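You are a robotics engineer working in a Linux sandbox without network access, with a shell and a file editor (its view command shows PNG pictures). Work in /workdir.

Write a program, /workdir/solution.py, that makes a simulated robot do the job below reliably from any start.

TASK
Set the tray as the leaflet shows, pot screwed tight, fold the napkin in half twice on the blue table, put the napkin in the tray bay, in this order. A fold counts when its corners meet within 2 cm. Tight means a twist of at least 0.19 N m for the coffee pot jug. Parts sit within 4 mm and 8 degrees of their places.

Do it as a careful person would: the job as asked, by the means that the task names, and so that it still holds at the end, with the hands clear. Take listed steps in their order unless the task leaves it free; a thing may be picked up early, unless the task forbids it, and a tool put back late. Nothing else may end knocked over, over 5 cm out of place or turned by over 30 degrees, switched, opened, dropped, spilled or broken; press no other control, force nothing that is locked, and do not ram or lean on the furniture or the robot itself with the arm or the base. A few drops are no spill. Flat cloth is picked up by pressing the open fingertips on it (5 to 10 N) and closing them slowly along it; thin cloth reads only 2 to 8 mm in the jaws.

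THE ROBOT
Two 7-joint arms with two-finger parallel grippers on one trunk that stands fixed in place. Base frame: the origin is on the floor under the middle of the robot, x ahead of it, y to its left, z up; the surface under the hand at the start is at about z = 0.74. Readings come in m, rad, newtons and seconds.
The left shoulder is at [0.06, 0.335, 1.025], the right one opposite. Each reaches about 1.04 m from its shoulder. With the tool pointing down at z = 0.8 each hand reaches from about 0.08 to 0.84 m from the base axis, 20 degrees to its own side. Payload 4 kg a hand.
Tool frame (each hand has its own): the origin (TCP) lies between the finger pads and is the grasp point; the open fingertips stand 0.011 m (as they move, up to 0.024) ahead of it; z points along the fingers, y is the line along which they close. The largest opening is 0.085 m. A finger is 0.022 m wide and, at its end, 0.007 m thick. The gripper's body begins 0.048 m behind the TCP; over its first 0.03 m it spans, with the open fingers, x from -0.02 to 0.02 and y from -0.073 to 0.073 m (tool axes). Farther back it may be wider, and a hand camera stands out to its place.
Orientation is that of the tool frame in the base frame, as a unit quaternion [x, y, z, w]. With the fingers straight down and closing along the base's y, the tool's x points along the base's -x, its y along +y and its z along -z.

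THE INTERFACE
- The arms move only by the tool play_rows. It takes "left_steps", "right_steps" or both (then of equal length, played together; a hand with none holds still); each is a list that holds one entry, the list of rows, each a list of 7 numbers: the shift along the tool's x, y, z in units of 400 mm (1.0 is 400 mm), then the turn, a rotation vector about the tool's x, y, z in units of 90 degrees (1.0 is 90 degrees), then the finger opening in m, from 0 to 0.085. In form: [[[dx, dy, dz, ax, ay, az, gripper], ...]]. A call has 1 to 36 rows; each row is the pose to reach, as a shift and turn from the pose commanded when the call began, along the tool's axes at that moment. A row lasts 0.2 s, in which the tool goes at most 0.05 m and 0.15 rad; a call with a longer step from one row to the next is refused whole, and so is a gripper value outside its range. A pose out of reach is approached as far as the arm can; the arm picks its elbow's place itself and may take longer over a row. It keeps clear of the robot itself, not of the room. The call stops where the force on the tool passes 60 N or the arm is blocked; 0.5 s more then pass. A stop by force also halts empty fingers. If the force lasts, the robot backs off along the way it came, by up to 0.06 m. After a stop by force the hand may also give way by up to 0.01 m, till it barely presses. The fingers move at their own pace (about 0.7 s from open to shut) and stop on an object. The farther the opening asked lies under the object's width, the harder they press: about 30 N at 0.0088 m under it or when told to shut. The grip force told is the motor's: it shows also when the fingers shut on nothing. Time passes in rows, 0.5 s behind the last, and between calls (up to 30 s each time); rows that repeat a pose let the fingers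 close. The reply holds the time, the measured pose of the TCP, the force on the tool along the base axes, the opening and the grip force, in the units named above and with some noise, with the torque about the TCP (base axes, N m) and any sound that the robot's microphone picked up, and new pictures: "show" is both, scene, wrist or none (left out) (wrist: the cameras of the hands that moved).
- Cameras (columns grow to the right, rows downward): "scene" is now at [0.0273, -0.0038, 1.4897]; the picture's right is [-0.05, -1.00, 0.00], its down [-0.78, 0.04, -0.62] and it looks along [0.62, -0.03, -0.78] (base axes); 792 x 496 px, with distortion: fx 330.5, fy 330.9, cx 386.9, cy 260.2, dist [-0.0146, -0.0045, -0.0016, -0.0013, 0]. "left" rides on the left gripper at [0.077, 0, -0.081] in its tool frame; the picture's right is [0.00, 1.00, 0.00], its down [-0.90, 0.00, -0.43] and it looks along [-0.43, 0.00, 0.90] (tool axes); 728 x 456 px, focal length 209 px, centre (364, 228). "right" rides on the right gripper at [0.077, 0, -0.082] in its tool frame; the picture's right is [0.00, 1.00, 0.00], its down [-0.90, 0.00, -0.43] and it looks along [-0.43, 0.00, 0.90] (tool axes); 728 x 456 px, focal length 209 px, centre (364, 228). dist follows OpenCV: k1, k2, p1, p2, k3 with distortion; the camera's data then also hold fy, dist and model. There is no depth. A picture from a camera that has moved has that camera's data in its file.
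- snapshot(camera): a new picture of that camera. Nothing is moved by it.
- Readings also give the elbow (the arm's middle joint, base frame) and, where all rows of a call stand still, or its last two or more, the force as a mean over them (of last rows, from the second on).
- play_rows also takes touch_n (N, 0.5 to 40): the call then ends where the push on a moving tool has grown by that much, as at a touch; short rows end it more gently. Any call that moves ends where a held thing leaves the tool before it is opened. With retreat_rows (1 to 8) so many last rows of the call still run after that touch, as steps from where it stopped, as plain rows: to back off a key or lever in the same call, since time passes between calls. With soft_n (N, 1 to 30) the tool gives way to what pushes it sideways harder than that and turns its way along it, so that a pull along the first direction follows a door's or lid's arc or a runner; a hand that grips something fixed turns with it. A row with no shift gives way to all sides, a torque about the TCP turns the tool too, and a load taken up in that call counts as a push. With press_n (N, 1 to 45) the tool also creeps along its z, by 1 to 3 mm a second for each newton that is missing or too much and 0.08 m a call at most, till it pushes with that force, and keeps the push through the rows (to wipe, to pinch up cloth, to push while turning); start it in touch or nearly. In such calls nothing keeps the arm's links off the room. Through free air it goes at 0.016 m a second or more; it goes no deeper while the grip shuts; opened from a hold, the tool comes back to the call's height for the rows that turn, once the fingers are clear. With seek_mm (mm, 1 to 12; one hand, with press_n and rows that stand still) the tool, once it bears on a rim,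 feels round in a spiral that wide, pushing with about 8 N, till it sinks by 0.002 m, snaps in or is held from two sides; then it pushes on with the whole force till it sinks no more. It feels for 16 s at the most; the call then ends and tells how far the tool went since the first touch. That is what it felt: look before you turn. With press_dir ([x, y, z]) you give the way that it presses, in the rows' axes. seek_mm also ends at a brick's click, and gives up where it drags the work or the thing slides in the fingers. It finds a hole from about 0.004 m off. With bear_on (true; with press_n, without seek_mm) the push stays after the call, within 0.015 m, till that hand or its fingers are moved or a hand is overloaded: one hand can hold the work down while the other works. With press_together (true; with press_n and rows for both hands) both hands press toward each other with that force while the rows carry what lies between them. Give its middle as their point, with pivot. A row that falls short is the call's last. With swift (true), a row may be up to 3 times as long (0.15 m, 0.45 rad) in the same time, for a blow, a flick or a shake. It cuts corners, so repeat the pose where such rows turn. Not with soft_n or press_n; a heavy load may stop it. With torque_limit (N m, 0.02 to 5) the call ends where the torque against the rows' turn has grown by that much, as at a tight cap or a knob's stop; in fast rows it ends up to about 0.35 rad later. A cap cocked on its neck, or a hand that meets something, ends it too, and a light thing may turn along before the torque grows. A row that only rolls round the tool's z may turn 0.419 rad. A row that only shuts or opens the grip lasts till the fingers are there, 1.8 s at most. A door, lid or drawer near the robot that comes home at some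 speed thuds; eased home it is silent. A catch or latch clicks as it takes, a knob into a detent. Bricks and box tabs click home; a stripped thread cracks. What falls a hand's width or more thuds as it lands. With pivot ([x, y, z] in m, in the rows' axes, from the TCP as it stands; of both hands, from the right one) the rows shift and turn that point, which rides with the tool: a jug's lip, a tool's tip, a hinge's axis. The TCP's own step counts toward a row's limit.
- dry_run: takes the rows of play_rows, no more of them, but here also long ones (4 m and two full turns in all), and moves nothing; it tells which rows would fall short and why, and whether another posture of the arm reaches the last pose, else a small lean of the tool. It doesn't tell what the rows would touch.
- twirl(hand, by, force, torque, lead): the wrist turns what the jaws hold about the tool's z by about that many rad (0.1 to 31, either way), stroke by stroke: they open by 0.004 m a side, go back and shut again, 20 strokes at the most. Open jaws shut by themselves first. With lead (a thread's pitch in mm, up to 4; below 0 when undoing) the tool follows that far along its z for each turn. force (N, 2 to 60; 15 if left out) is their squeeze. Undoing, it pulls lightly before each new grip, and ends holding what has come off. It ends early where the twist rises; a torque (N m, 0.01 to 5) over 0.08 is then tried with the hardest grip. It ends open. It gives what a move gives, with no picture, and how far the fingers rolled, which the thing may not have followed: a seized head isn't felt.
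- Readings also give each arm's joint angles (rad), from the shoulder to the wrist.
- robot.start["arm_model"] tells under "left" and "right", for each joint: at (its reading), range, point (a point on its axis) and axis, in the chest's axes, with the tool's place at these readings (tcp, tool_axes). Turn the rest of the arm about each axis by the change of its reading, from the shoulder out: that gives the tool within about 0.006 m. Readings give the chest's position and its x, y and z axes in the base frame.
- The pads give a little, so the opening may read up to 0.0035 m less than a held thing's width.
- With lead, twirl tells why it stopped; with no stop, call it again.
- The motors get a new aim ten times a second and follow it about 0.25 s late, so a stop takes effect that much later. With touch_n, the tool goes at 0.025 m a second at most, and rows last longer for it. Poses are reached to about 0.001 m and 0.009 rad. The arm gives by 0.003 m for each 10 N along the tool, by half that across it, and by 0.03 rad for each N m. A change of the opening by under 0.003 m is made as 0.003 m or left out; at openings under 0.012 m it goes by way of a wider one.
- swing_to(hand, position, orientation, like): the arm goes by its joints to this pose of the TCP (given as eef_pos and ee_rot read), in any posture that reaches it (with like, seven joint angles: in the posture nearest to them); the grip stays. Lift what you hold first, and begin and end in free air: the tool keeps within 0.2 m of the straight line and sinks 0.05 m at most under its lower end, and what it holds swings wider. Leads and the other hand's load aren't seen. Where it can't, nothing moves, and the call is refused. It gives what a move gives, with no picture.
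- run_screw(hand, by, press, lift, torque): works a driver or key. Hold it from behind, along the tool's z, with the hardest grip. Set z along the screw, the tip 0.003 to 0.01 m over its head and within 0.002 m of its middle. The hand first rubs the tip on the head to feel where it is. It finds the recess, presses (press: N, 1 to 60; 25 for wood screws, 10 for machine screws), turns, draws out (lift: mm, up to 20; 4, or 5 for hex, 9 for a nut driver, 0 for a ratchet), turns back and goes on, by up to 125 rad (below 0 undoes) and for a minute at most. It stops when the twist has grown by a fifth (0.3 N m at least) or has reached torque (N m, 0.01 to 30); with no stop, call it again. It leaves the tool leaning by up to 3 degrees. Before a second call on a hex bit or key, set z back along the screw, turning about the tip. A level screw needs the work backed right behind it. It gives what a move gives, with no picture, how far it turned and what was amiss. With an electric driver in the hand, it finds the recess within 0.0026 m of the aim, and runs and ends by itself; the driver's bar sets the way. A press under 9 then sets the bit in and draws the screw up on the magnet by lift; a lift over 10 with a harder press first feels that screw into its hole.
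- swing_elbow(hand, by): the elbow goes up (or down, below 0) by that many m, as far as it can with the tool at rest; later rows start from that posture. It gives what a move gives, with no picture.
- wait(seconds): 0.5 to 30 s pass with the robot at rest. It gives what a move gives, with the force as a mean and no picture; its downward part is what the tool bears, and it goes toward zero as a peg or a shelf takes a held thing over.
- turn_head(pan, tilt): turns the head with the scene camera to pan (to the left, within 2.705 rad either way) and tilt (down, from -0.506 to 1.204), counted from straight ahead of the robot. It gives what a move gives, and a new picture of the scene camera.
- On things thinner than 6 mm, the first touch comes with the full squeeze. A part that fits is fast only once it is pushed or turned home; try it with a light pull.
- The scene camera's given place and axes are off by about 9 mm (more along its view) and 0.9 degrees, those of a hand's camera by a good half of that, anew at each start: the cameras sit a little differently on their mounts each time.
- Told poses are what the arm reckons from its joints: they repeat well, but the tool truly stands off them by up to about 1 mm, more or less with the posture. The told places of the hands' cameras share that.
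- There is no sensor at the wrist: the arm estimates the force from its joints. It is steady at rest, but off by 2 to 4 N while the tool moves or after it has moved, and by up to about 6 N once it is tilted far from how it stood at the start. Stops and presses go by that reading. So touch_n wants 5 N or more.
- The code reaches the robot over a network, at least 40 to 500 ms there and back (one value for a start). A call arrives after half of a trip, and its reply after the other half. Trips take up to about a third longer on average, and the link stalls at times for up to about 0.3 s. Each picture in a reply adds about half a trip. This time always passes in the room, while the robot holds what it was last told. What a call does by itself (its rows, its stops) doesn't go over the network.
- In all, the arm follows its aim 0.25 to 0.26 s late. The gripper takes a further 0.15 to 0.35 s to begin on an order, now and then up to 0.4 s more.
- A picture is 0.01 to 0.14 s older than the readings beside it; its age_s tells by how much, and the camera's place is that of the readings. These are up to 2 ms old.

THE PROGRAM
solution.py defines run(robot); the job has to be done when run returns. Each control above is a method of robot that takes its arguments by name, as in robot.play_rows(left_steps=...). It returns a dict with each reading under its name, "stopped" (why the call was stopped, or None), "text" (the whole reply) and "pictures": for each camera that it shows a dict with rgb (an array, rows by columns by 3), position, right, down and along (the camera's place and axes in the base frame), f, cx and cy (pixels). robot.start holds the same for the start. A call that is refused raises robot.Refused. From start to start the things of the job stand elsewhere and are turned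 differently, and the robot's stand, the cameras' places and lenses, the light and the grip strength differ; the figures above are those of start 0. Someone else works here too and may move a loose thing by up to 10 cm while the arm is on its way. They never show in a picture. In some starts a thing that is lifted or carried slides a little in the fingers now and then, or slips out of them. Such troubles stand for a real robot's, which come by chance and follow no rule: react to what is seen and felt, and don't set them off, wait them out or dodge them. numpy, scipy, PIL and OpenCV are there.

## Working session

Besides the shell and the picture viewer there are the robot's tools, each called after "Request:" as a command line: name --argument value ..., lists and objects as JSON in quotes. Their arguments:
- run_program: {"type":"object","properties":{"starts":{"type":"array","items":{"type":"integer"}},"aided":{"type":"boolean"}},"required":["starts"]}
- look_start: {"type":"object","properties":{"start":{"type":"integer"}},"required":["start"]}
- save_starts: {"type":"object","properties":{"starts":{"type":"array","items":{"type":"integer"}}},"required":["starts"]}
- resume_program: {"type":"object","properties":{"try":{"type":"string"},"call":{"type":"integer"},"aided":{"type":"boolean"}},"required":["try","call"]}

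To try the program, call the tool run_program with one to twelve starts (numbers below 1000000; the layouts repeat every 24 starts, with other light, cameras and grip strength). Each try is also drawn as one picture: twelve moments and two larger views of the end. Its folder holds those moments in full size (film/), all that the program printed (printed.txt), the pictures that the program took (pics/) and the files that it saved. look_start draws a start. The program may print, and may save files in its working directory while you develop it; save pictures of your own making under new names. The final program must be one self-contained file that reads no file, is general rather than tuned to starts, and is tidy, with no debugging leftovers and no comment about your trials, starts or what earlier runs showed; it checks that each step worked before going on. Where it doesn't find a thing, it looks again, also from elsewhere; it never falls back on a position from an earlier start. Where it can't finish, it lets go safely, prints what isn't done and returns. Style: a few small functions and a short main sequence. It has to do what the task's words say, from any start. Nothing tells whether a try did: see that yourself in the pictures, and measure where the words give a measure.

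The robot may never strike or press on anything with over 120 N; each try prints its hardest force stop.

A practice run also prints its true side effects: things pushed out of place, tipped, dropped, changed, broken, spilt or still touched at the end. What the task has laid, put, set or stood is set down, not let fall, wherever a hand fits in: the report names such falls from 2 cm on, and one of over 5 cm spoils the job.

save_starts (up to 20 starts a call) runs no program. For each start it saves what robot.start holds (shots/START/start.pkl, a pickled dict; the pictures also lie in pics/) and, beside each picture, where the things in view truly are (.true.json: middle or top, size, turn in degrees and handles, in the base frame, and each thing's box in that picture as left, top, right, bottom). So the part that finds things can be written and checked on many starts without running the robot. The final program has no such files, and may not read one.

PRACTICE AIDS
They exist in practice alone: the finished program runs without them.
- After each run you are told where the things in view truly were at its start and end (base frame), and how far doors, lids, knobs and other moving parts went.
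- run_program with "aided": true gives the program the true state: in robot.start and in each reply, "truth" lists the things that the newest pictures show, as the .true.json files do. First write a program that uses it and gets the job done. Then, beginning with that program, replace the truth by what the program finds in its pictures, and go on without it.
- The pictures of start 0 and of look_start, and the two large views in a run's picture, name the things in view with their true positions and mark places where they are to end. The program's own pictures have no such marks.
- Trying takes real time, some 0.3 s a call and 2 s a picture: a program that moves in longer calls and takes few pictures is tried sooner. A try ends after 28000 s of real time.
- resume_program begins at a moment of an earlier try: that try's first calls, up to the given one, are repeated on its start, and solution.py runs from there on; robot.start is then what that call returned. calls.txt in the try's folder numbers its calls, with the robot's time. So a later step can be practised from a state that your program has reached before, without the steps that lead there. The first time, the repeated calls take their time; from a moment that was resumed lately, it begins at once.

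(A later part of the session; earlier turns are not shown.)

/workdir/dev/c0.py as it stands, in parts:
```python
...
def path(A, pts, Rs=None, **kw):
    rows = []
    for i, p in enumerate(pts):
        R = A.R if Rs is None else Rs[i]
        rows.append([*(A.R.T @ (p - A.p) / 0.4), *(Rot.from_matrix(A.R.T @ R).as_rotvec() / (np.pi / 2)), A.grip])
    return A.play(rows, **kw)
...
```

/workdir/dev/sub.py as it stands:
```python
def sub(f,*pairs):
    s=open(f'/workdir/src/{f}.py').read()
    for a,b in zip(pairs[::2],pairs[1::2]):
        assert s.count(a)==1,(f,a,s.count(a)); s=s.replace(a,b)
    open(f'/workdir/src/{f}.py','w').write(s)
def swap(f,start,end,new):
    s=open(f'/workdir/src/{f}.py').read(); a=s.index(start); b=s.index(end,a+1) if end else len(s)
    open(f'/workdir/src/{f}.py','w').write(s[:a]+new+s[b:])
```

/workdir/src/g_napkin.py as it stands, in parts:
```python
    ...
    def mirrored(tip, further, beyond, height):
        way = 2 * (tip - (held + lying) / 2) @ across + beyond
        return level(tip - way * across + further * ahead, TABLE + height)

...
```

```bash
cd /workdir && cat src/g_napkin.py
```

```text
# ---------------------------------------------------------------- the napkin

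def napkin_corners(views, middle, height):
    """The far left, near left, near right and far right corners of the napkin's outline; None if it does not show."""
    cells = lattice(level(middle, TABLE + height), (0.36, 0.36, 0), 0.0015)[:, :, 0]
    yellow = np.any([(tints @ [0.3, -1, -1] > 0.25) & (tints[..., 2] < -0.5)
                     for tints in (view.tints(cells) for view in views)], 0)
    cloth = cells[largest_patch(ndimage.binary_closing(ndimage.binary_opening(yellow), np.ones((13, 13))))]
    if len(cloth) < 3000:
        return None
    heading = wrap(np.radians(cv2.minAreaRect(np.float32(cloth[:, :2]))[2]), np.pi / 2)
    corners = []
    for ways in toward(heading + np.pi / 2 * np.add.outer(range(4), [0, 1])):
        spans = cloth @ ways.T
        near = abs(spans - spans[spans.sum(1).argmax()]).max(1) < 0.025
        corners.append((spans[near].max(0) + 0.0005) @ ways)
    return np.array(corners)


def find_napkin(arms, middle, height=0.002):
    """The napkin's corners as these hands see them, from where they are or else from farther off."""
    for _ in range(3):
        corners = napkin_corners([View(arm) for arm in arms], middle, height)
        if corners is not None:
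            return corners
        move({arm: [(arm.p + 0.05 * UP - 0.03 * X, arm.R, arm.grip)] for arm in arms})
    raise Failed("the napkin is not to be seen")


def by_tips(tips, axes, grips):
    """The tool's poses that put its fingertips at these places, with the same or as many axes and openings."""
    tips = np.reshape(tips, (-1, 3))
    axes, grips = np.broadcast_to(axes, (len(tips), 3, 3)), np.broadcast_to(grips, len(tips))
    return [(tip - R[:, 2] * tip_reach(grip), R, grip) for tip, R, grip in zip(tips, axes, grips)]


def slide_napkin(arm, table, corners, goal):
    """Presses the open fingertips on the flat napkin and draws it to the goal, square to the table."""
    middle, yaw = corners.mean(0), bearing(corners[0] + corners[3] - corners[1] - corners[2])
    lead = 0.11 * unit(goal - middle)
    R = facing(wrap(bearing(lead) + 0.8, np.pi) - 0.8, 0)
    travel(arm, *by_tips(middle + lead + 0.79 * UP, R, OPEN)[0], table.posts())
    arm.go(arm.p - (arm.tip[2] - 0.745) * UP, step=0.02)
    move({arm: [(arm.p, arm.R, OPEN)] * 3}, press_n=5)
    shares = line(0, 1, 30)
    spins = turn(-yaw * np.outer(shares, UP))
    tips = middle + np.outer(shares, goal - middle) + spins @ (arm.tip - middle)
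    move({arm: by_tips(tips, spins @ arm.R, OPEN)}, press_n=5)
    arm.go(arm.p + 0.05 * UP)


def pinch(spots):
    """Pinches up flat cloth with both hands at once. True if both hold it."""
    for rises in ([0.035], [0.022, 0.012, 0.003, 0.001, 0]):
        move({arm: by_tips(spot + np.outer(np.add(rises, 0.742 + 0.011 * abs(R[2, 0])), UP), R, 0.042)
              for arm, (spot, R) in spots.items()})
    widths = [0.042] * 3 + [*line(0.042, 0.012, 9)] + [0.0] * 2
    move({arm: [(arm.p, arm.R, width) for width in widths] for arm in spots}, press_n=7)
    log('pinch', np.array([arm.width for arm in spots]))
    return all(0.001 < arm.width < 0.007 for arm in spots)


def hoist(arms, shift, spin, count):
    """Lifts held cloth, straight up at first."""
    shares = line(0, 1, count)[:, None]
    move({arm: by_tips(arm.tip + shift * shares ** [2, 2, 1], turn(spin * shares) @ arm.R, 0) for arm in arms})


def lay(arms, way, hang, floor, last):
    """Lays down cloth that hangs so far from the hands, drawing it out along the way, to the height `last`."""
    first = arms[0].tip[2] - floor
    curve = np.r_[line([0, first], [0.01, hang + 0.008], 2), line([0.01, hang + 0.008], [0.055, hang - 0.016], 5),
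                  line([0.055, hang - 0.016], [sweep_of(hang, last), last], 12)]
    move({arm: by_tips(level(arm.tip, floor) + curve @ [way, UP], arm.R, 0) for arm in arms})


def sweep_of(hang, last):
    """How far the hands go along the table while they lay down cloth that hangs so far."""
    return 0.055 + 1.12 * (hang - 0.016 - last)


def let_go(arms, opening=0.024):
    """Opens the fingers a little and draws them off the cloth."""
    poses = {}
    for arm in arms:
        back = arm.tip - 0.035 * arm.R[:, 2]
        tips = [*[arm.tip] * 4, *line(arm.tip, back, 3), back + 0.06 * UP - 0.03 * X]
        poses[arm] = by_tips(tips, arm.R, [0.012, 0.018] + [opening] * 6)
    move(poses)


def sideways(heading, side, lean=0.6):
    """Tool axes with the fingers tipped toward the heading, one under the other, and the camera to that side."""
    return frame(toward(heading + side * np.pi / 2), lean * toward(heading))


def scoop(arm, edge, y, heading, side, layers):
    """Grips all the layers of cloth that hang over the table's edge at this y, with one finger under them."""
    way, R = toward(heading), sideways(heading, side)
    across = R[:, 1] * np.sign(R[2, 1])
    under = np.array([edge - 0.002 - 0.011 * abs(way[1]), y, TABLE])
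    out, low, high, half = under - 0.045 * way, -0.03 * UP, 0.005 * UP, across * OPEN / 2
    move({arm: by_tips(out + 0.02 * UP + half, R, OPEN)})
    for further in (0.002, 0.007, 0.012):
        bite = under + high + (0.002 * layers + further) * way
        tips = np.r_[line(arm.tip - half, out + low, 3), line(out + low, under + low, 3),
                     line(under + low, under + high, 5), line(under + high, bite, 3)]
        move({arm: by_tips(tips + half, R, OPEN)})
        widths = np.r_[np.linspace(0.075, 0.012, 8), 0, 0]
        move({arm: by_tips(bite + np.outer([OPEN, *widths[:-1]], across / 2), R, widths)})
        log('scooped', np.array([arm.width]))
        if 0.0007 * layers < arm.width < 0.008:
            return
        widths = line(0.003, OPEN, 8)
        move({arm: by_tips(bite + np.outer(widths, across / 2), R, widths) + by_tips(under + high + half, R, OPEN)})
    raise Failed("the napkin's corners could not be gripped")


def pat(arm, spot, R):
    """Presses the folded napkin flat near its corners, lightly and with closed fingertips."""
    move({arm: by_tips([spot + 0.06 * UP, spot + 0.02 * UP], R, 0)})
    move({arm: by_tips(spot + 0.003 * UP, R, 0)}, step=0.006)
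    arm.go(press_n=4)
    log('pat', arm.tip - spot, arm.force)
    arm.go(arm.p + 0.04 * UP, step=0.01)


def check_size(corners, depth, width, what):
    sides = norm(corners - np.roll(corners, -1, 0))
    if abs(sides - [depth, width] * 2).max() > 0.035:
        raise Failed(what)


def flip(ends):
    """Turns the held end of the strip over, each hand rolling half a turn on its way to its end (tip, axes)."""
    rows, poses = np.arange(1, 37)[:, None], {}
    marks = [0, 3, 12, 25, 28, 34, 36]
    roll, gone = np.interp(rows, [0, 25], [0, np.pi]), np.interp(rows, marks, [0, 0.07, 0.24, 0.45, 0.62, 0.96, 1])
    rise = np.interp(rows, marks, [0, 0.04, 0.075, 0.095, 0.095, 0.02, 0])
    for arm, (tip, R) in ends.items():
        axis = arm.R[:, 2] * np.sign(arm.R[0, 2])
        rest = turn_between(turn(np.pi * axis) @ arm.R, R)
        tips = arm.tip + (tip - arm.tip) * gone + rise * UP - arm.side * 0.008 * np.sin(roll) * X
        poses[arm] = by_tips(tips, turn(rest * gone) @ turn(roll * axis) @ arm.R, 0)
    return move(poses, swivel=0.149)


def edge_pinches(left, right, corners):
    """Where and how the hands pinch the middles of the napkin's left and right edges."""
    a, b = corners[:2].mean(0), corners[2:].mean(0)
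    along = unit(a - b)
    near = 0.0012 * np.cross(UP, along)
    return {left: (a - 0.016 * along + near, frame(-along, 0 * X)),
            right: (b + 0.016 * along + near, frame(along, 0.2 * along))}


def take_napkin(left, right, table, goal):
    """Pinches the flat napkin at both ends of its middle line, first drawing it nearer if need be."""
    corners = table.napkin
    for arm, place in ((left, [0.5, 0.4, 1.02]), (right, [0.48, -0.08, 1.02])):
        travel(arm, np.array(place), facing(-0.8 * arm.side, 0.1), OPEN, table.posts())
        arm.swing(arm.p, facing(-1.5 * arm.side, 0.1), POSTURE[:6] + [0.8])
    for _ in range(6):
        corners = find_napkin([left, right], corners.mean(0)); check('flat', corners)
        spots = edge_pinches(left, right, corners)
        hovers = {arm: by_tips(spot + 0.87 * UP, R, 0.042) for arm, (spot, R) in spots.items()}
        poses = [(arm, p - drop * UP, R) for arm, [(p, R, _)] in hovers.items() for drop in (0, 0.11)]
        if not all(arm.reaches(p, R) and clearances(p + hand_points(0.042) @ R.T, table.posts()).min() > 0.008
                   for arm, p, R in poses):
            slide_napkin(left, table, corners, goal)
            left.go(level(goal, 1.0) + 0.15 * Y, frame(-Y, 0 * X))
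            continue
        for arm, [pose] in hovers.items():
            travel(arm, *pose, table.posts())
        corners = find_napkin([left, right], corners.mean(0)); check('hover', corners)
        if pinch(edge_pinches(left, right, corners)):
            return
        let_go([left, right], 0.042)
    raise Failed("the napkin could not be pinched up")


def fold_first(left, right, spine):
    """Lifts the napkin by its middle line and lays it down doubled, with the fold's middle at `spine`."""
    arms, span = (left, right), left.tip - right.tip
    hoist(arms, 0.1 * UP - 0.03 * X, 0 * X, 5)
    square = turn(0.15 * Y) @ turn((np.pi / 2 - bearing(span)) * UP)
    start = spine - sweep_of(0.129, 0.008) * X + 0.912 * UP
    move({arm: by_tips(start + arm.side * norm(span) / 2 * Y, square @ arm.R, 0) for arm in arms}, step=0.025)
    lay(arms, X, 0.129, TABLE, 0.008)
    let_go([right])
    move({left: by_tips(left.tip, frame(-Y, -0.5 * X), 0)}, swivel=0.08)


def fold_second(left, right, table, spine):
    """Turns the strip's left end over onto its right end: the left hand has the fold, the right takes the corners."""
    ends = []
    for aside in (-0.205, 0.065):
        right.go(level(spine, 0.88) - 0.115 * X + aside * Y, frame(Y, 0.25 * Y))
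        ends.append(find_napkin([right], spine, 0.001))
    _, held, lying, _ = corners = np.r_[ends[1][:2], ends[0][2:]]; check('strip', corners)
    check_size(corners, 0.14, 0.303, "the napkin's first fold has gone awry")
    # The nearer the table's edge, the more the hand must come in aslant to keep the arm off the trunk.
    slant = np.interp(table.edge, [0.37, 0.455], [0.25, 0.03])
    right.swing(level(spine, 0.87) - 0.16 * X, sideways(slant, -1), like=[0.7, 1.1, -0.9, 1.5, 1.7, 1.1, 2.7])
    scoop(right, table.edge, held[1] - 0.017, slant, -1, 2)
    across = unit(held - lying)
    ahead, heading = np.cross(across, UP), 2 * bearing(across) - np.pi - slant

    def mirrored(tip, further, beyond, height):
        way = 2 * (tip - (held + lying) / 2) @ across + beyond
        return level(tip - way * across + further * ahead, TABLE + height)

    flip({left: (mirrored(left.tip, -0.001, 0.005, 0.016), frame(across, -0.25 * ahead)),
          right: (mirrored(right.tip, 0.003, -0.001, 0.014), sideways(heading, 1))})
    log('flipped', np.array([left.width, right.width]))
    aside = [*[right.tip] * 4, *line(right.tip, right.tip - 0.035 * across + 0.003 * UP, 5)]
    move({left: by_tips([left.tip] * 9, left.R, [0.012, 0.018] + [0.024] * 7), right: by_tips(aside, right.R, 0.012)})
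    let_go([left, right])
    left.go(np.array([0.55, 0.4, 0.95]))
    pat(right, np.array([table.edge + 0.018, lying[1] + 0.025, TABLE]), frame(Y, 0 * X))
    right.go(level(lying, 0.92) + 0.05 * X, frame(Y, 0.25 * Y))
    corners = find_napkin([right], lying); check('square', corners)
    check_size(corners, 0.145, 0.145, "the napkin's second fold has gone awry")
    return corners


def put_in_bay(arm, table):
    """Takes the folded napkin by its four corners and lays it in the tray's bay."""
    corners = table.napkin
    heading = bearing(corners[0] - corners[2])
    way, bay = toward(heading), level(table.bay())
    arm.swing(corners[2] - 0.02 * way + 0.86 * UP, sideways(heading, 1), like=[0.1, 1.25, -1.2, 2.3, 2.2, 1.2, -0.3])
    scoop(arm, table.edge, corners[2, 1] + 0.018, heading, 1, 4)
    hoist([arm], 0.27 * UP + 0.12 * way, 0.18 * np.cross(UP, way), 14)
    way, R = toward(table.heading + np.pi / 4), sideways(table.heading + np.pi / 4, 1, 0.42)
    start = bay + (sweep_of(0.19, 0.014) - 0.073) * way + 0.97 * UP
    move({arm: by_tips([table.edge + 0.04, bay[1], 1.0], R, 0)}, step=0.03)
    move({arm: by_tips(start, R, 0)}, step=0.02)
    lay([arm], -way, 0.19, TRAY_FLOOR, 0.014)
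    let_go([arm], 0.03)
    pat(arm, table.bay() - 0.07 * way, facing(0, 0.1))
    arm.go(bay - 0.07 * X + 0.95 * UP, facing(0, 0.2), OPEN)
    corners = find_napkin([arm], bay, 0.014); check('bay', corners, bay)
    if abs((corners - bay) @ turn(table.heading * UP)).max() > 0.11:
        raise Failed("the napkin does not lie within the bay")


def fold_napkin(left, right, table):
    """Folds the napkin twice, so that its corners end just over the table's front edge."""
    spine = np.array([table.edge + 0.114, max(table.tray[1] + 0.36, 0.16), 0])
    take_napkin(left, right, table, spine + 0.06 * X + 0.01 * Y)
    fold_first(left, right, spine)
    table.napkin = fold_second(left, right, table, spine)
```

```bash
cd /workdir && diff <(sed -n '/^def edge_pinches/,$p' src_old4/g_napkin.py) <(sed -n '/^def edge_pinches/,$p' src/g_napkin.py); diff <(sed -n '/^def edge_pinches/,/^def run/p' release_052.py) <(sed -n '/^def edge_pinches/,/^def run/p' release_058.py); cat src/y_exp.py; cat src/y_quick.py; cat dev/exp.sh; cat dev/s2.py
```

```text
54a55
>     # The nearer the table's edge, the more the hand must come in aslant to keep the arm off the trunk.
54a55
>     # The nearer the table's edge, the more the hand must come in aslant to keep the arm off the trunk.
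V = {}
def truth(arm):
    for cam in (arm.name, 'scene'):
        arm.robot.snapshot(camera=cam); t = [t for t in LAST['truth'] if t['name'] == 'napkin']
        if t: return t[0]
def probe(arm, tag):
    t = truth(arm)
    if not t: return
    C = np.array(t['own_corners'])
    open('probe.txt', 'a').write(json.dumps(dict(tag=tag, C=C.tolist(), box=t['corners'], top=t['top_z'], order=[2, 1, 0, 3], edge=LAST['edge'], tips=[a.tip.tolist() for a in ARMS], w=[a.width for a in ARMS], V={k: np.array(v).tolist() for k, v in V.items()})) + '\n')
    return C
def spy_on(name, before=False):
    f = globals()[name]
    def g(*a, **k):
        if before: probe(ARMS[1], name + '0')
        r = f(*a, **k); probe(ARMS[1], name); return r
    globals()[name] = g
class Table:
    def __init__(s, robot):
        T = {t['name']: t for t in robot.start['truth']}
        c = T['tray bay']['top']; s.tray = np.array([c[0], c[1] + 0.082, TRAY_FLOOR]); s.edge = c[0] - 0.2655; s.heading = 0.0
        s.napkin = np.array(T['napkin']['own_corners'])[[3, 0, 1, 2]] * [1, 1, 0]
        s.p = np.array([(*t['centre'][:2], 0.04, t['centre'][2] + t['size'][2] / 2) for t in T.values() if t['name'] in TRUE.values()])
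    def posts(s): return s.p
    def bay(s): return s.tray - 0.082 * Y
def find_napkin(arms, middle, height=0):
    t = truth(arms[0]); C = np.array(t['own_corners']) * [1, 1, 0]
    if t['lies_open'] > 0.9: return C[[3, 0, 1, 2]]
    c = np.array([C[:, 0].mean() - 0.002, (C[:, 1].mean() + C[:, 1].min()) / 2, 0]); return c + 0.145 * np.array([X + Y, Y, 0 * X, X])
def check(*a): pass

def scoop(arm, edge, y, heading, side, layers):
    way, R = toward(heading), sideways(heading, side)
    across = R[:, 1] * np.sign(R[2, 1])
    under = np.array([edge - 0.002 - 0.011 * abs(way[1]), y, TABLE])
    out, low, high, half = under - 0.045 * way, -0.03 * UP, 0.005 * UP, across * OPEN / 2
    move({arm: by_tips(out + 0.02 * UP + half, R, OPEN)})
    for further in (0.002, 0.007, 0.012):
        bite = under + high + (0.002 * layers + further + (V['adv'] - 0.006) * (layers == 2)) * way
        tips = np.r_[line(arm.tip - half, out + low, 3), line(out + low, under + low, 3),
                     line(under + low, under + high, 5), line(under + high, bite, 3)]
        move({arm: by_tips(tips + half, R, OPEN)})
        widths = np.r_[np.linspace(0.075, 0.012, 8), 0, 0]
        move({arm: by_tips(bite + np.outer([OPEN, *widths[:-1]], across / 2), R, widths)})
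        log('scooped', np.array([arm.width]))
        if 0.0007 * layers < arm.width < 0.008:
            return
        print('regrip', end=' ')
        widths = line(0.003, OPEN, 8)
        move({arm: by_tips(bite + np.outer(widths, across / 2), R, widths) + by_tips(under + high + half, R, OPEN)})
    raise Failed("the napkin's corners could not be gripped")

def flip(ends, before):
    rows, poses = np.arange(1, 37)[:, None], {}
    marks = [0, 3, 12, 25, 28, 34, 36]
    roll, gone = np.interp(rows, [0, 25], [0, np.pi]), np.interp(rows, marks, [0, 0.07, 0.24, 0.45, 0.62, 0.96, 1])
    rise = np.interp(rows, marks, [0, 0.04, 0.075, 0.095, 0.095, 0.02, 0])
    for arm, (tip, R) in ends.items():
        axis = arm.R[:, 2] * np.sign(arm.R[0, 2])
        rest = turn_between(turn(np.pi * axis) @ arm.R, R)
        tips = arm.tip + (tip - arm.tip) * gone + rise * UP - arm.side * 0.008 * np.sin(roll) * X
        poses[arm] = by_tips(tips, turn(rest * gone) @ turn(roll * axis) @ arm.R, 0)
    move({arm: p[:31] for arm, p in poses.items()}, swivel=0.149)
    slide = level((probe(ARMS[1], 'row31') - before)[1:3].mean(0)) * V['loop']
    move({arm: [(q + slide * min(1, (k + 1) / 3), R, w) for k, (q, R, w) in enumerate(p[31:])] for arm, p in poses.items()}, swivel=0.149)
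    return slide

def fold_second(left, right, table, spine):
    slant = np.interp(table.edge, [0.37, 0.455], [0.25, 0.03])
    right.go(level(spine, 0.88) - 0.115 * X + 0.065 * Y, frame(Y, 0.25 * Y))
    right.swing(level(spine, 0.87) - 0.16 * X, sideways(slant, -1), like=[0.7, 1.1, -0.9, 1.5, 1.7, 1.1, 2.7])
    C = probe(right, 'scoop0'); held, lying = level(C[[0, 3]].mean(0)) + [-0.001, 0.0015, 0], level(C[1:3].mean(0)) + [0.001, -0.001, 0]
    scoop(right, table.edge, held[1] - V['inset'], slant, -1, 2)
    across = unit(held - lying)
    ahead, heading = np.cross(across, UP), 2 * bearing(across) - np.pi - slant
    def mirrored(tip, further, beyond, height):
        way = 2 * (tip - (held + lying) / 2) @ across + beyond
        return level(tip - way * across + further * ahead, TABLE + height)
    lean = np.interp(table.edge, [0.355, 0.455], [0.6, V['lean']])
    lying = lying + flip({left: (mirrored(left.tip, *V['L']), frame(across, -0.25 * ahead)),
          right: (mirrored(right.tip, *V['R']), sideways(heading if V['head'] is None else V['head'], 1, lean))}, C)
    way = -across + UP * (across @ right.R[:, 1]) / right.R[2, 1]
    aside = [*[right.tip] * 4, *line(right.tip, right.tip + 0.035 * way + 0.003 * UP, 5)]
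    move({left: by_tips([left.tip] * 9, left.R, 0 if V['hold'] else [0.012, 0.018] + [0.024] * 7), right: by_tips(aside, right.R, V['w'])})
    let_go([left, right])
    left.go(np.array([0.55, 0.4, 0.95]))
    pat(right, np.array([table.edge + 0.018, lying[1] + 0.025, TABLE]), frame(Y, 0 * X))
    return find_napkin([right], lying)

for _n in ('let_go', 'flip', 'pat', 'scoop'): spy_on(_n)
ARMS = []
def run(robot):
    d = dice(robot); pick = lambda *a: a[d.integers(len(a))]
    exec(PLAN)
    robot = Spy(robot); left, right = Arm(robot, 'left'), Arm(robot, 'right'); log(V); ARMS.extend([left, right])
    try:
        table = Table(robot); LAST['edge'] = table.edge
        right.unwind(); fold_napkin(left, right, table)
        if V.get('bay'): right.go(right.p + 0.1 * UP); put_in_bay(right, table)
    except Failed as e: print('FAILED', e)
V = {}
def probe(arm, tag):
    t = []
    for cam in (arm.name, 'scene'):
        arm.robot.snapshot(camera=cam); t = [t for t in LAST['truth'] if t['name'] == 'napkin']
        if t: break
    if not t: return
    C = np.array(t[0]['own_corners'])
    open('probe.txt', 'a').write(json.dumps(dict(tag=tag, C=C.tolist(), box=t[0]['corners'], top=t[0]['top_z'], order=LAST.get('order'), edge=LAST['edge'], tips=[a.tip.tolist() for a in ARMS], w=[a.width for a in ARMS], V={k: np.array(v).tolist() for k, v in V.items()})) + '\n')
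def spy_on(name, before=False):
    f = globals()[name]
    def g(*a, **k):
        if before: probe(ARMS[1], name + '0')
        r = f(*a, **k); probe(ARMS[1], name); return r
    globals()[name] = g
for _n in ('pinch', 'lay', 'let_go', 'flip', 'pat'): spy_on(_n)
spy_on('scoop', True)
ARMS = []
def run(robot):
    d = dice(robot)
    robot = Spy(robot); left, right = Arm(robot, 'left'), Arm(robot, 'right'); log(V); ARMS.extend([left, right])
    try:
        table = Table(left, right); LAST['edge'] = table.edge
        fold_napkin(left, right, table)
        put_in_bay(right, table)
    except Failed as e: print('FAILED', e)
#!/bin/bash
cd /workdir; ./build.sh y_exp; echo "PLAN = '''$1'''" >> solution.py; python -c "import solution"
"""corner offsets (mm) from the bottom corner; layers bottom->top"""
import json,glob,sys,numpy as np
def load(d):
    P=[json.loads(l) for l in open(d+'/probe.txt')]
    o=[p['order'] for p in P if p['order']][0]; out={}
    for p in P:
        e=np.array([p['edge'],0,.74]); p['C']=(np.array(p['C'])[o]-e)*1e3; p['tips']=(np.array(p['tips'])-e)*1e3
        t=p['tag']; out[t+("'" if 'pat' in out else '1' if t in('lay','let_go') and 'scoop' not in out else '')]=p
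    return out
f=lambda v:'['+' '.join(f'{x:3.0f}' for x in v)+']'
S=lambda C:np.linalg.norm(C[:,None]-C,axis=-1).max()
def rel(C): D=C-C[0]; return f"S={S(C):2.0f} x{f(D[1:,0])} y{f(D[1:,1])} z{f(C[:,2])}"
def dirs(runs): return sorted(sum([glob.glob(f'/workdir/runs/{r}*') for r in runs],[]))
if __name__=='__main__':
  Ps=[(d[-4:],load(d)) for d in dirs(sys.argv[1:])]; Vs=[P['scoop0']['V'] for _,P in Ps]; keys=[k for k in Vs[0] if any(v.get(k)!=Vs[0][k] for v in Vs)]; out=[]
  for d,P in sorted(Ps,key=lambda a:(round(a[1]['scoop0']['edge'],2),str(a[1]['scoop0']['V']))):
    s=P['scoop0']; C=s['C']; line=f"{d} e{s['edge']:.2f} "+' '.join(str(s['V'].get(k)) for k in keys).replace('0.0','').replace(' ','')+f" ovL{C[3,0]:.0f}"
    if 'pat' not in P: print(line,'---',list(P)); continue
    tip=P['flip']['tips'][1]
    line+=' bite'+f(np.linalg.norm(P['scoop']['C'][2:]-P['scoop']['tips'][1],axis=1))+' slide'+f((P['row31']['C'][0]-C[0])[:2])+f((P['pat']['C'][0]-P['row31']['C'][0])[:2])+' fall'+f((P['pat']['C'][2]-tip)[:2])+' '+rel(P['pat']['C'])
    if "pat'" in P: line+='\n'+' '*60+'bay '+rel(P["pat'"]['C'])
    print(line); Q=P['pat']['C']; out.append([*(Q[2:].mean(0)-Q[:2].mean(0))[:2],S(Q)])
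  print(keys,'top-bottom xy, S: mean',np.mean(out,0).round(1),'sd',np.std(out,0).round(1))
```

```bash
cd /workdir && python - <<'E'
import sys; sys.path.insert(0,'dev')
from sub import sub
sub('g_napkin', "mirrored(left.tip, -0.001, 0.005, 0.016)", "mirrored(left.tip, 0.001, 0.005, 0.016)", "mirrored(right.tip, 0.003, -0.001, 0.014)", "mirrored(right.tip, 0.005, -0.001, 0.014)")
E
grep -n "mirrored" src/g_napkin.py; ./build.sh y_quick; cat build.sh; cat dev/s1.py | head -40; grep -n "near = \|mirrored(" src_old3/g_napkin.py src_old2/g_napkin.py release_052.py
```

```text
209:    def mirrored(tip, further, beyond, height):
213:    flip({left: (mirrored(left.tip, 0.001, 0.005, 0.016), frame(across, -0.25 * ahead)),
214:          right: (mirrored(right.tip, 0.005, -0.001, 0.014), sideways(heading, 1))})
#!/bin/bash
cd /workdir; cat src/{a_base,b_kinds,c_plan,d_view,e_table,f_tray,g_napkin,h_main,x_log,$1}.py > solution.py; python -c "import solution"
import re,glob,sys,numpy as np
def grab(tags,runs):
    out=[]
    for d in runs:
        L=open(d+'/log.txt').read()
        for tag in tags:
            m=re.search(tag+r' S=\d+ x\[(.*?)\] y\[(.*?)\] z\[(.*?)\]',L)
            if m: out.append(np.array([list(map(float,g.split())) for g in m.groups()]).T); break
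    return np.array(out)
runs=sorted(sum([glob.glob(f'/workdir/runs/{r}_*') for r in sys.argv[1:]],[]))
T=grab([' P1',' square'],runs); B=grab([' bay'],runs)
def S(C,dx,dy):
    C=C+np.array([[0,0,0],[0,0,0],[dx,dy,0],[dx,dy,0]]); return np.linalg.norm(C[:,:,None]-C[:,None],axis=-1).max((1,2))
print(len(T),len(B)); print('table mean',(T-T[:,:1]).mean(0).round(1).tolist()); print('bay mean',(B-B[:,:1]).mean(0).round(1).tolist())
for dx in (0,-1,-2,-3,-4):
    print(dx,*[f'| dy{dy} T {S(T,dx,dy).mean():.1f}/{np.sort(S(T,dx,dy))[-3:].mean():.1f} B {S(B,dx,dy).mean():.1f}/{np.sort(S(B,dx,dy))[-3:].mean():.1f}' for dy in (-2,-1,0,1)])
src_old3/g_napkin.py:16:        near = abs(spans - spans[spans.sum(1).argmax()]).max(1) < 0.025
src_old3/g_napkin.py:138:    near = V.get('near', 0.0025) * np.cross(UP, along)
src_old3/g_napkin.py:195:    def mirrored(tip, further, beyond, height):
src_old3/g_napkin.py:198:    flip({left: (mirrored(left.tip, 0.001, 0.005, 0.756), frame(across, -0.25 * ahead)),
src_old3/g_napkin.py:199:          right: (mirrored(right.tip, 0.005, -0.001, 0.754), frame(toward(heading + np.pi / 2), 0.6 * toward(heading)))})
src_old2/g_napkin.py:119:    near = 0.0025 * np.cross(UP, along)
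src_old2/g_napkin.py:169:    def mirrored(tip, further, beyond, height):
src_old2/g_napkin.py:172:    flip({left: (mirrored(left.tip, 0.001, 0.005, 0.756), frame(across, -0.25 * ahead)),
src_old2/g_napkin.py:173:          right: (mirrored(right.tip, V['rx'], 0.002, 0.753), frame(toward(heading + np.pi / 2), 0.6 * toward(heading)))})
release_052.py:464:            near = np.uint8(distance.cdist(places, other_places) < 24)
release_052.py:991:        near = abs(spans - spans[spans.sum(1).argmax()]).max(1) < 0.025
release_052.py:1124:    near = 0.0012 * np.cross(UP, along)
release_052.py:1180:    def mirrored(tip, further, beyond, height):
release_052.py:1184:    flip({left: (mirrored(left.tip, -0.001, 0.005, 0.016), frame(across, -0.25 * ahead)),
release_052.py:1185:          right: (mirrored(right.tip, 0.003, -0.001, 0.014), sideways(heading, 1))})
```

Request:
run_program --starts '[1203,1205,1210,1218,1219,1227,1229,1234]' --aided true

```text
start 1203: the program ran to its end; ended at 187 s after 83 calls; force stops 0; side effects: none; picture: runs/064_start1203/film.png
truly, at the start (base frame, m): coffee pot boiler middle [0.829, -0.126, 0.772], turned -115.0 degrees; coffee funnel middle [0.52, -0.388, 0.779], turned -96.0 degrees; filter gasket middle [0.512, -0.458, 0.762], turned -96.0 degrees; coffee pot lid middle [0.722, -0.093, 0.757], turned -93.0 degrees; demitasse middle [0.642, -0.683, 0.762], turned 11.0 degrees; demitasse middle [0.537, -0.553, 0.762], turned 161.0 degrees; blue sugar bowl middle [0.548, -0.074, 0.758], turned -85.0 degrees; sugar bowl lid middle [0.624, -0.128, 0.755], turned -107.0 degrees; coffee pot jug middle [0.529, -0.2, 0.775], turned 96.0 degrees; napkin middle [0.678, 0.186, 0.74], its own corners [[0.57,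 0.38, 0.741], [0.487, 0.089, 0.741], [0.778, 0.0, 0.741], [0.86, 0.291, 0.742]], 100% lying open; blue table top [0.815, -0.15, 0.74], turned -90.0 degrees; tray bay top [0.72, -0.482, 0.745], turned -90.0 degrees; funnel rest middle [0.516, -0.423, 0.759], turned -96.0 degrees; coffee tray middle [0.72, -0.4, 0.75], turned -90.0 degrees
truly, at the end (base frame, m): coffee pot boiler middle [0.829, -0.126, 0.772], turned -115.0 degrees; coffee funnel middle [0.52, -0.388, 0.779], turned -96.0 degrees; filter gasket middle [0.512, -0.458, 0.762], turned -96.0 degrees; coffee pot lid middle [0.722, -0.093, 0.757], turned -93.0 degrees; demitasse middle [0.642, -0.683, 0.762], turned 11.0 degrees; demitasse middle [0.537, -0.553, 0.762], turned 161.0 degrees; blue sugar bowl middle [0.548, -0.074, 0.758], turned -85.0 degrees; sugar bowl lid middle [0.624, -0.128, 0.755], turned -107.0 degrees; coffee pot jug middle [0.529, -0.2, 0.775], turned 96.0 degrees; napkin middle [0.714, -0.493, 0.751], its own corners [[0.64, -0.559, 0.748], [0.643, -0.557, 0.748], [0.648, -0.555, 0.747], [0.651, -0.568, 0.75]], 25% lying open; blue table top [0.815, -0.15, 0.74], turned -90.0 degrees; tray bay top [0.72, -0.482, 0.745], turned -90.0 degrees; coffee tray middle [0.72, -0.4, 0.75], turned -90.0 degrees; funnel rest middle [0.516, -0.423, 0.759], turned -96.0 degrees; coffee tray leaflet middle [0.999, -0.43, 0.873], turned -102.0 degrees
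square 15 g[-3 5 5][-6 6 4] | bay 14  |

start 1205: the program ran to its end; ended at 172 s after 83 calls; force stops 0; side effects: none; picture: runs/064_start1205/film.png
truly, at the start (base frame, m): coffee pot boiler middle [0.7, -0.075, 0.772], turned -90.0 degrees; coffee funnel middle [0.425, -0.244, 0.779], turned -86.0 degrees; filter gasket middle [0.43, -0.314, 0.762], turned -86.0 degrees; coffee pot lid middle [0.603, -0.097, 0.757], turned -91.0 degrees; demitasse middle [0.455, -0.478, 0.762], turned -108.0 degrees; demitasse middle [0.472, -0.63, 0.762], turned 56.0 degrees; blue sugar bowl middle [0.847, -0.047, 0.758], turned 162.0 degrees; sugar bowl lid middle [0.548, -0.012, 0.755], turned -84.0 degrees; coffee pot jug middle [0.41, -0.106, 0.775], turned 100.0 degrees; napkin middle [0.571, 0.205, 0.74], its own corners [[0.374, 0.306, 0.741], [0.467, 0.019, 0.741], [0.758, 0.107, 0.741], [0.664, 0.394, 0.742]], 100% lying open; blue table top [0.715, -0.1, 0.74], turned -90.0 degrees; tray bay top [0.62, -0.432, 0.745], turned -90.0 degrees; coffee tray middle [0.62, -0.35, 0.75], turned -90.0 degrees; funnel rest middle [0.427, -0.279, 0.759], turned -86.0 degrees; coffee tray leaflet middle [0.889, -0.34, 0.873], turned -96.0 degrees
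truly, at the end (base frame, m): coffee pot boiler middle [0.7, -0.075, 0.772], turned -90.0 degrees; coffee funnel middle [0.425, -0.244, 0.779], turned -86.0 degrees; filter gasket middle [0.43, -0.314, 0.762], turned -86.0 degrees; coffee pot lid middle [0.603, -0.097, 0.757], turned -91.0 degrees; demitasse middle [0.455, -0.478, 0.762], turned -108.0 degrees; demitasse middle [0.472, -0.63, 0.762], turned 56.0 degrees; blue sugar bowl middle [0.847, -0.047, 0.758], turned 162.0 degrees; sugar bowl lid middle [0.548, -0.012, 0.755], turned -84.0 degrees; coffee pot jug middle [0.41, -0.106, 0.775], turned 100.0 degrees; napkin middle [0.616, -0.448, 0.751], its own corners [[0.54, -0.512, 0.747], [0.547, -0.515, 0.747], [0.556, -0.513, 0.747], [0.546, -0.517, 0.75]], 25% lying open; blue table top [0.715, -0.1, 0.74], turned -90.0 degrees; tray bay top [0.62, -0.432, 0.745], turned -90.0 degrees; coffee tray middle [0.62, -0.35, 0.75], turned -90.0 degrees; funnel rest middle [0.427, -0.279, 0.759], turned -86.0 degrees; coffee tray leaflet middle [0.889, -0.34, 0.873], turned -96.0 degrees
square 15 g[-6 6 4][-4 7 2] | bay 16  |

start 1210: the program ran to its end; ended at 189 s after 83 calls; force stops 0; side effects: none; picture: runs/064_start1210/film.png
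truly, at the start (base frame, m): coffee pot boiler middle [0.891, -0.11, 0.772], turned -92.0 degrees; coffee funnel middle [0.482, -0.268, 0.779], turned -85.0 degrees; filter gasket middle [0.488, -0.338, 0.762], turned -85.0 degrees; coffee pot lid middle [0.698, -0.054, 0.757], turned -78.0 degrees; demitasse middle [0.488, -0.432, 0.762], turned -109.0 degrees; demitasse middle [0.472, -0.583, 0.762], turned 137.0 degrees; blue sugar bowl middle [0.481, -0.033, 0.758], turned -105.0 degrees; sugar bowl lid middle [0.615, -0.082, 0.755], turned -90.0 degrees; coffee pot jug middle [0.473, -0.139, 0.775], turned -22.0 degrees; napkin middle [0.696, 0.169, 0.74], its own corners [[0.542, 0.329, 0.741], [0.537, 0.027, 0.741], [0.84, 0.015, 0.741], [0.846, 0.317, 0.742]], 100% lying open; blue table top [0.765, -0.1, 0.74], turned -90.0 degrees; tray bay top [0.67, -0.432, 0.745], turned -90.0 degrees; funnel rest middle [0.485, -0.303, 0.759], turned -85.0 degrees; coffee tray middle [0.67, -0.35, 0.75], turned -90.0 degrees
truly, at the end (base frame, m): coffee pot boiler middle [0.891, -0.11, 0.772], turned -92.0 degrees; coffee funnel middle [0.482, -0.268, 0.779], turned -85.0 degrees; filter gasket middle [0.488, -0.338, 0.762], turned -85.0 degrees; coffee pot lid middle [0.698, -0.054, 0.757], turned -78.0 degrees; demitasse middle [0.488, -0.432, 0.762], turned -109.0 degrees; demitasse middle [0.472, -0.583, 0.762], turned 137.0 degrees; blue sugar bowl middle [0.481, -0.033, 0.758], turned -105.0 degrees; sugar bowl lid middle [0.615, -0.082, 0.755], turned -90.0 degrees; coffee pot jug middle [0.473, -0.139, 0.775], turned -22.0 degrees; napkin middle [0.661, -0.438, 0.752], its own corners [[0.6, -0.525, 0.747], [0.598, -0.516, 0.747], [0.604, -0.516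, 0.747], [0.602, -0.509, 0.752]], 26% lying open; blue table top [0.765, -0.1, 0.74], turned -90.0 degrees; tray bay top [0.67, -0.432, 0.745], turned -90.0 degrees; coffee tray middle [0.67, -0.35, 0.75], turned -90.0 degrees; funnel rest middle [0.485, -0.303, 0.759], turned -85.0 degrees; coffee tray leaflet middle [0.912, -0.403, 0.873], turned -88.0 degrees
square 11 g[-3 5 7][-5 6 4] | bay 16  |

start 1218: the program ran to its end; ended at 202 s after 91 calls; force stops 0; side effects: none; picture: runs/064_start1218/film.png
truly, at the start (base frame, m): coffee pot boiler middle [0.805, -0.078, 0.772], turned -114.0 degrees; coffee funnel middle [0.531, -0.25, 0.779], turned -102.0 degrees; filter gasket middle [0.516, -0.319, 0.762], turned -102.0 degrees; coffee pot lid middle [0.7, -0.08, 0.757], turned -90.0 degrees; demitasse middle [0.554, -0.439, 0.762], turned 45.0 degrees; demitasse middle [0.651, -0.594, 0.762], turned 28.0 degrees; blue sugar bowl middle [0.525, -0.021, 0.758], turned -159.0 degrees; sugar bowl lid middle [0.624, -0.097, 0.755], turned -89.0 degrees; coffee pot jug middle [0.518, -0.13, 0.775], turned -11.0 degrees; napkin middle [0.686, 0.198, 0.74], its own corners [[0.523, 0.349, 0.741], [0.535, 0.047, 0.741], [0.839, 0.053, 0.741], [0.827, 0.355, 0.742]], 100% lying open; blue table top [0.815, -0.1, 0.74], turned -90.0 degrees; tray bay top [0.72, -0.432, 0.745], turned -90.0 degrees; funnel rest middle [0.524, -0.284, 0.759], turned -102.0 degrees; coffee tray middle [0.72, -0.35, 0.75], turned -90.0 degrees
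truly, at the end (base frame, m): coffee pot boiler middle [0.805, -0.078, 0.772], turned -114.0 degrees; coffee funnel middle [0.531, -0.25, 0.779], turned -102.0 degrees; filter gasket middle [0.516, -0.319, 0.762], turned -102.0 degrees; coffee pot lid middle [0.7, -0.08, 0.757], turned -90.0 degrees; demitasse middle [0.554, -0.439, 0.762], turned 45.0 degrees; demitasse middle [0.651, -0.594, 0.762], turned 28.0 degrees; blue sugar bowl middle [0.525, -0.021, 0.758], turned -159.0 degrees; sugar bowl lid middle [0.624, -0.097, 0.755], turned -89.0 degrees; coffee pot jug middle [0.518, -0.13, 0.775], turned -11.0 degrees; napkin middle [0.714, -0.445, 0.752], its own corners [[0.637, -0.507, 0.747], [0.647, -0.513, 0.747], [0.655, -0.509, 0.747], [0.644, -0.512, 0.75]], 25% lying open; blue table top [0.815, -0.1, 0.74], turned -90.0 degrees; tray bay top [0.72, -0.432, 0.745], turned -90.0 degrees; coffee tray middle [0.72, -0.35, 0.75], turned -90.0 degrees; funnel rest middle [0.524, -0.284, 0.759], turned -102.0 degrees; coffee tray leaflet middle [1.01, -0.255, 0.873], turned -89.0 degrees
square 15 g[-5 6 4][-5 7 4] | bay 18  |

start 1219: the program ran to its end; ended at 198 s after 83 calls; force stops 0; side effects: none; picture: runs/064_start1219/film.png
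truly, at the start (base frame, m): coffee pot boiler middle [0.836, -0.073, 0.772], turned -102.0 degrees; coffee funnel middle [0.496, -0.315, 0.779], turned -97.0 degrees; filter gasket middle [0.487, -0.384, 0.762], turned -97.0 degrees; coffee pot lid middle [0.714, -0.078, 0.757], turned -68.0 degrees; demitasse middle [0.477, -0.476, 0.762], turned 150.0 degrees; demitasse middle [0.616, -0.626, 0.762], turned 51.0 degrees; blue sugar bowl middle [0.471, -0.034, 0.758], turned -80.0 degrees; sugar bowl lid middle [0.579, -0.07, 0.755], turned -172.0 degrees; coffee pot jug middle [0.487, -0.141, 0.775], turned 89.0 degrees; napkin middle [0.606, 0.219, 0.74], its own corners [[0.447, 0.374, 0.741], [0.452, 0.071, 0.741], [0.755, 0.07, 0.741], [0.751, 0.372, 0.742]], 100% lying open; blue table top [0.765, -0.1, 0.74], turned -90.0 degrees; tray bay top [0.67, -0.432, 0.745], turned -90.0 degrees; funnel rest middle [0.491, -0.35, 0.759], turned -97.0 degrees; coffee tray middle [0.67, -0.35, 0.75], turned -90.0 degrees
truly, at the end (base frame, m): coffee pot boiler middle [0.836, -0.073, 0.772], turned -102.0 degrees; coffee funnel middle [0.496, -0.315, 0.779], turned -97.0 degrees; filter gasket middle [0.487, -0.384, 0.762], turned -97.0 degrees; coffee pot lid middle [0.714, -0.078, 0.757], turned -68.0 degrees; demitasse middle [0.477, -0.476, 0.762], turned 150.0 degrees; demitasse middle [0.616, -0.626, 0.762], turned 51.0 degrees; blue sugar bowl middle [0.471, -0.034, 0.758], turned -80.0 degrees; sugar bowl lid middle [0.579, -0.07, 0.755], turned -172.0 degrees; coffee pot jug middle [0.487, -0.141, 0.775], turned 89.0 degrees; napkin middle [0.664, -0.45, 0.751], its own corners [[0.588, -0.512, 0.748], [0.59, -0.512, 0.747], [0.597, -0.51, 0.747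], [0.598, -0.514, 0.753]], 25% lying open; blue table top [0.765, -0.1, 0.74], turned -90.0 degrees; tray bay top [0.67, -0.432, 0.745], turned -90.0 degrees; coffee tray middle [0.67, -0.35, 0.75], turned -90.0 degrees; funnel rest middle [0.491, -0.35, 0.759], turned -97.0 degrees
square 16 g[-3 5 4][-6 5 1] | bay 11  |

start 1227: the program ran to its end; ended at 183 s after 83 calls; force stops 0; side effects: none; picture: runs/064_start1227/film.png
truly, at the start (base frame, m): coffee pot boiler middle [0.829, -0.126, 0.772], turned -115.0 degrees; coffee funnel middle [0.52, -0.388, 0.779], turned -96.0 degrees; filter gasket middle [0.512, -0.458, 0.762], turned -96.0 degrees; coffee pot lid middle [0.722, -0.093, 0.757], turned -93.0 degrees; demitasse middle [0.642, -0.683, 0.762], turned 11.0 degrees; demitasse middle [0.537, -0.553, 0.762], turned 161.0 degrees; blue sugar bowl middle [0.548, -0.074, 0.758], turned -85.0 degrees; sugar bowl lid middle [0.624, -0.128, 0.755], turned -107.0 degrees; coffee pot jug middle [0.529, -0.2, 0.775], turned 96.0 degrees; napkin middle [0.678, 0.186, 0.74], its own corners [[0.57, 0.38, 0.741], [0.487, 0.089, 0.741], [0.778, 0.0, 0.741], [0.86, 0.291, 0.742]], 100% lying open; blue table top [0.815, -0.15, 0.74], turned -90.0 degrees; tray bay top [0.72, -0.482, 0.745], turned -90.0 degrees; funnel rest middle [0.516, -0.423, 0.759], turned -96.0 degrees; coffee tray middle [0.72, -0.4, 0.75], turned -90.0 degrees
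truly, at the end (base frame, m): coffee pot boiler middle [0.829, -0.126, 0.772], turned -115.0 degrees; coffee funnel middle [0.52, -0.388, 0.779], turned -96.0 degrees; filter gasket middle [0.512, -0.458, 0.762], turned -96.0 degrees; coffee pot lid middle [0.722, -0.093, 0.757], turned -93.0 degrees; demitasse middle [0.642, -0.683, 0.762], turned 11.0 degrees; demitasse middle [0.537, -0.553, 0.762], turned 161.0 degrees; blue sugar bowl middle [0.548, -0.074, 0.758], turned -85.0 degrees; sugar bowl lid middle [0.624, -0.128, 0.755], turned -107.0 degrees; coffee pot jug middle [0.529, -0.2, 0.775], turned 96.0 degrees; napkin middle [0.716, -0.487, 0.754], its own corners [[0.64, -0.565, 0.749], [0.638, -0.547, 0.748], [0.641, -0.544, 0.747], [0.633, -0.546, 0.751]], 25% lying open; blue table top [0.815, -0.15, 0.74], turned -90.0 degrees; tray bay top [0.72, -0.482, 0.745], turned -90.0 degrees; coffee tray middle [0.72, -0.4, 0.75], turned -90.0 degrees; funnel rest middle [0.516, -0.423, 0.759], turned -96.0 degrees; coffee tray leaflet middle [0.999, -0.43, 0.873], turned -102.0 degrees
square 24 g[-4 5 4][-7 6 2] | bay 21  |

start 1229: the program ran to its end; ended at 192 s after 83 calls; force stops 0; side effects: none; picture: runs/064_start1229/film.png
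truly, at the start (base frame, m): coffee pot boiler middle [0.7, -0.075, 0.772], turned -90.0 degrees; coffee funnel middle [0.425, -0.244, 0.779], turned -86.0 degrees; filter gasket middle [0.43, -0.314, 0.762], turned -86.0 degrees; coffee pot lid middle [0.603, -0.097, 0.757], turned -91.0 degrees; demitasse middle [0.455, -0.478, 0.762], turned -108.0 degrees; demitasse middle [0.472, -0.629, 0.762], turned 56.0 degrees; blue sugar bowl middle [0.847, -0.047, 0.758], turned 162.0 degrees; sugar bowl lid middle [0.548, -0.012, 0.755], turned -84.0 degrees; coffee pot jug middle [0.41, -0.106, 0.775], turned 100.0 degrees; napkin middle [0.571, 0.205, 0.74], its own corners [[0.374, 0.306, 0.741], [0.467, 0.019, 0.741], [0.758, 0.108, 0.741], [0.664, 0.395, 0.742]], 100% lying open; blue table top [0.715, -0.1, 0.74], turned -90.0 degrees; tray bay top [0.62, -0.432, 0.745], turned -90.0 degrees; coffee tray middle [0.62, -0.35, 0.75], turned -90.0 degrees; funnel rest middle [0.427, -0.279, 0.759], turned -86.0 degrees; coffee tray leaflet middle [0.889, -0.34, 0.873], turned -96.0 degrees
truly, at the end (base frame, m): coffee pot boiler middle [0.7, -0.075, 0.772], turned -90.0 degrees; coffee funnel middle [0.425, -0.244, 0.779], turned -86.0 degrees; filter gasket middle [0.43, -0.314, 0.762], turned -86.0 degrees; coffee pot lid middle [0.603, -0.097, 0.757], turned -91.0 degrees; demitasse middle [0.455, -0.478, 0.762], turned -108.0 degrees; demitasse middle [0.472, -0.629, 0.762], turned 56.0 degrees; blue sugar bowl middle [0.847, -0.047, 0.758], turned 162.0 degrees; sugar bowl lid middle [0.548, -0.012, 0.755], turned -84.0 degrees; coffee pot jug middle [0.41, -0.106, 0.775], turned 100.0 degrees; napkin middle [0.618, -0.448, 0.753], its own corners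 [[0.543, -0.509, 0.75], [0.541, -0.506, 0.749], [0.546, -0.506, 0.747], [0.554, -0.517, 0.754]], 23% lying open; blue table top [0.715, -0.1, 0.74], turned -90.0 degrees; tray bay top [0.62, -0.432, 0.745], turned -90.0 degrees; coffee tray middle [0.62, -0.35, 0.75], turned -90.0 degrees; funnel rest middle [0.427, -0.279, 0.759], turned -86.0 degrees; coffee tray leaflet middle [0.889, -0.34, 0.873], turned -96.0 degrees
square 17 g[-3 4 6][-6 5 3] | bay 17  |

start 1234: the program ran to its end; ended at 175 s after 83 calls; force stops 0; side effects: none; picture: runs/064_start1234/film.png
truly, at the start (base frame, m): coffee pot boiler middle [0.891, -0.11, 0.772], turned -92.0 degrees; coffee funnel middle [0.482, -0.268, 0.779], turned -85.0 degrees; filter gasket middle [0.488, -0.338, 0.762], turned -85.0 degrees; coffee pot lid middle [0.698, -0.054, 0.757], turned -78.0 degrees; demitasse middle [0.488, -0.432, 0.762], turned -109.0 degrees; demitasse middle [0.472, -0.583, 0.762], turned 137.0 degrees; blue sugar bowl middle [0.481, -0.033, 0.758], turned -105.0 degrees; sugar bowl lid middle [0.615, -0.082, 0.755], turned -90.0 degrees; coffee pot jug middle [0.473, -0.139, 0.775], turned -22.0 degrees; napkin middle [0.696, 0.169, 0.74], its own corners [[0.542, 0.329, 0.741], [0.537, 0.027, 0.741], [0.84, 0.015, 0.741], [0.846, 0.317, 0.742]], 100% lying open; blue table top [0.765, -0.1, 0.74], turned -90.0 degrees; tray bay top [0.67, -0.432, 0.745], turned -90.0 degrees; coffee tray middle [0.67, -0.35, 0.75], turned -90.0 degrees; funnel rest middle [0.485, -0.303, 0.759], turned -85.0 degrees; coffee tray leaflet middle [0.912, -0.403, 0.873], turned -88.0 degrees
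truly, at the end (base frame, m): coffee pot boiler middle [0.891, -0.11, 0.772], turned -92.0 degrees; coffee funnel middle [0.482, -0.268, 0.779], turned -85.0 degrees; filter gasket middle [0.488, -0.338, 0.762], turned -85.0 degrees; coffee pot lid middle [0.698, -0.054, 0.757], turned -78.0 degrees; demitasse middle [0.488, -0.432, 0.762], turned -109.0 degrees; demitasse middle [0.472, -0.583, 0.762], turned 137.0 degrees; blue sugar bowl middle [0.481, -0.033, 0.758], turned -105.0 degrees; sugar bowl lid middle [0.615, -0.082, 0.755], turned -90.0 degrees; coffee pot jug middle [0.473, -0.139, 0.775], turned -22.0 degrees; napkin middle [0.664, -0.443, 0.753], its own corners [[0.601, -0.512, 0.751], [0.595, -0.515, 0.749], [0.601, -0.512, 0.747], [0.606, -0.517, 0.755]], 24% lying open; blue table top [0.765, -0.1, 0.74], turned -90.0 degrees; tray bay top [0.67, -0.432, 0.745], turned -90.0 degrees; coffee tray middle [0.67, -0.35, 0.75], turned -90.0 degrees; funnel rest middle [0.485, -0.303, 0.759], turned -85.0 degrees; coffee tray leaflet middle [0.912, -0.403, 0.873], turned -88.0 degrees
square 19 g[-3 5 5][-6 6 2] | bay 12  |
```

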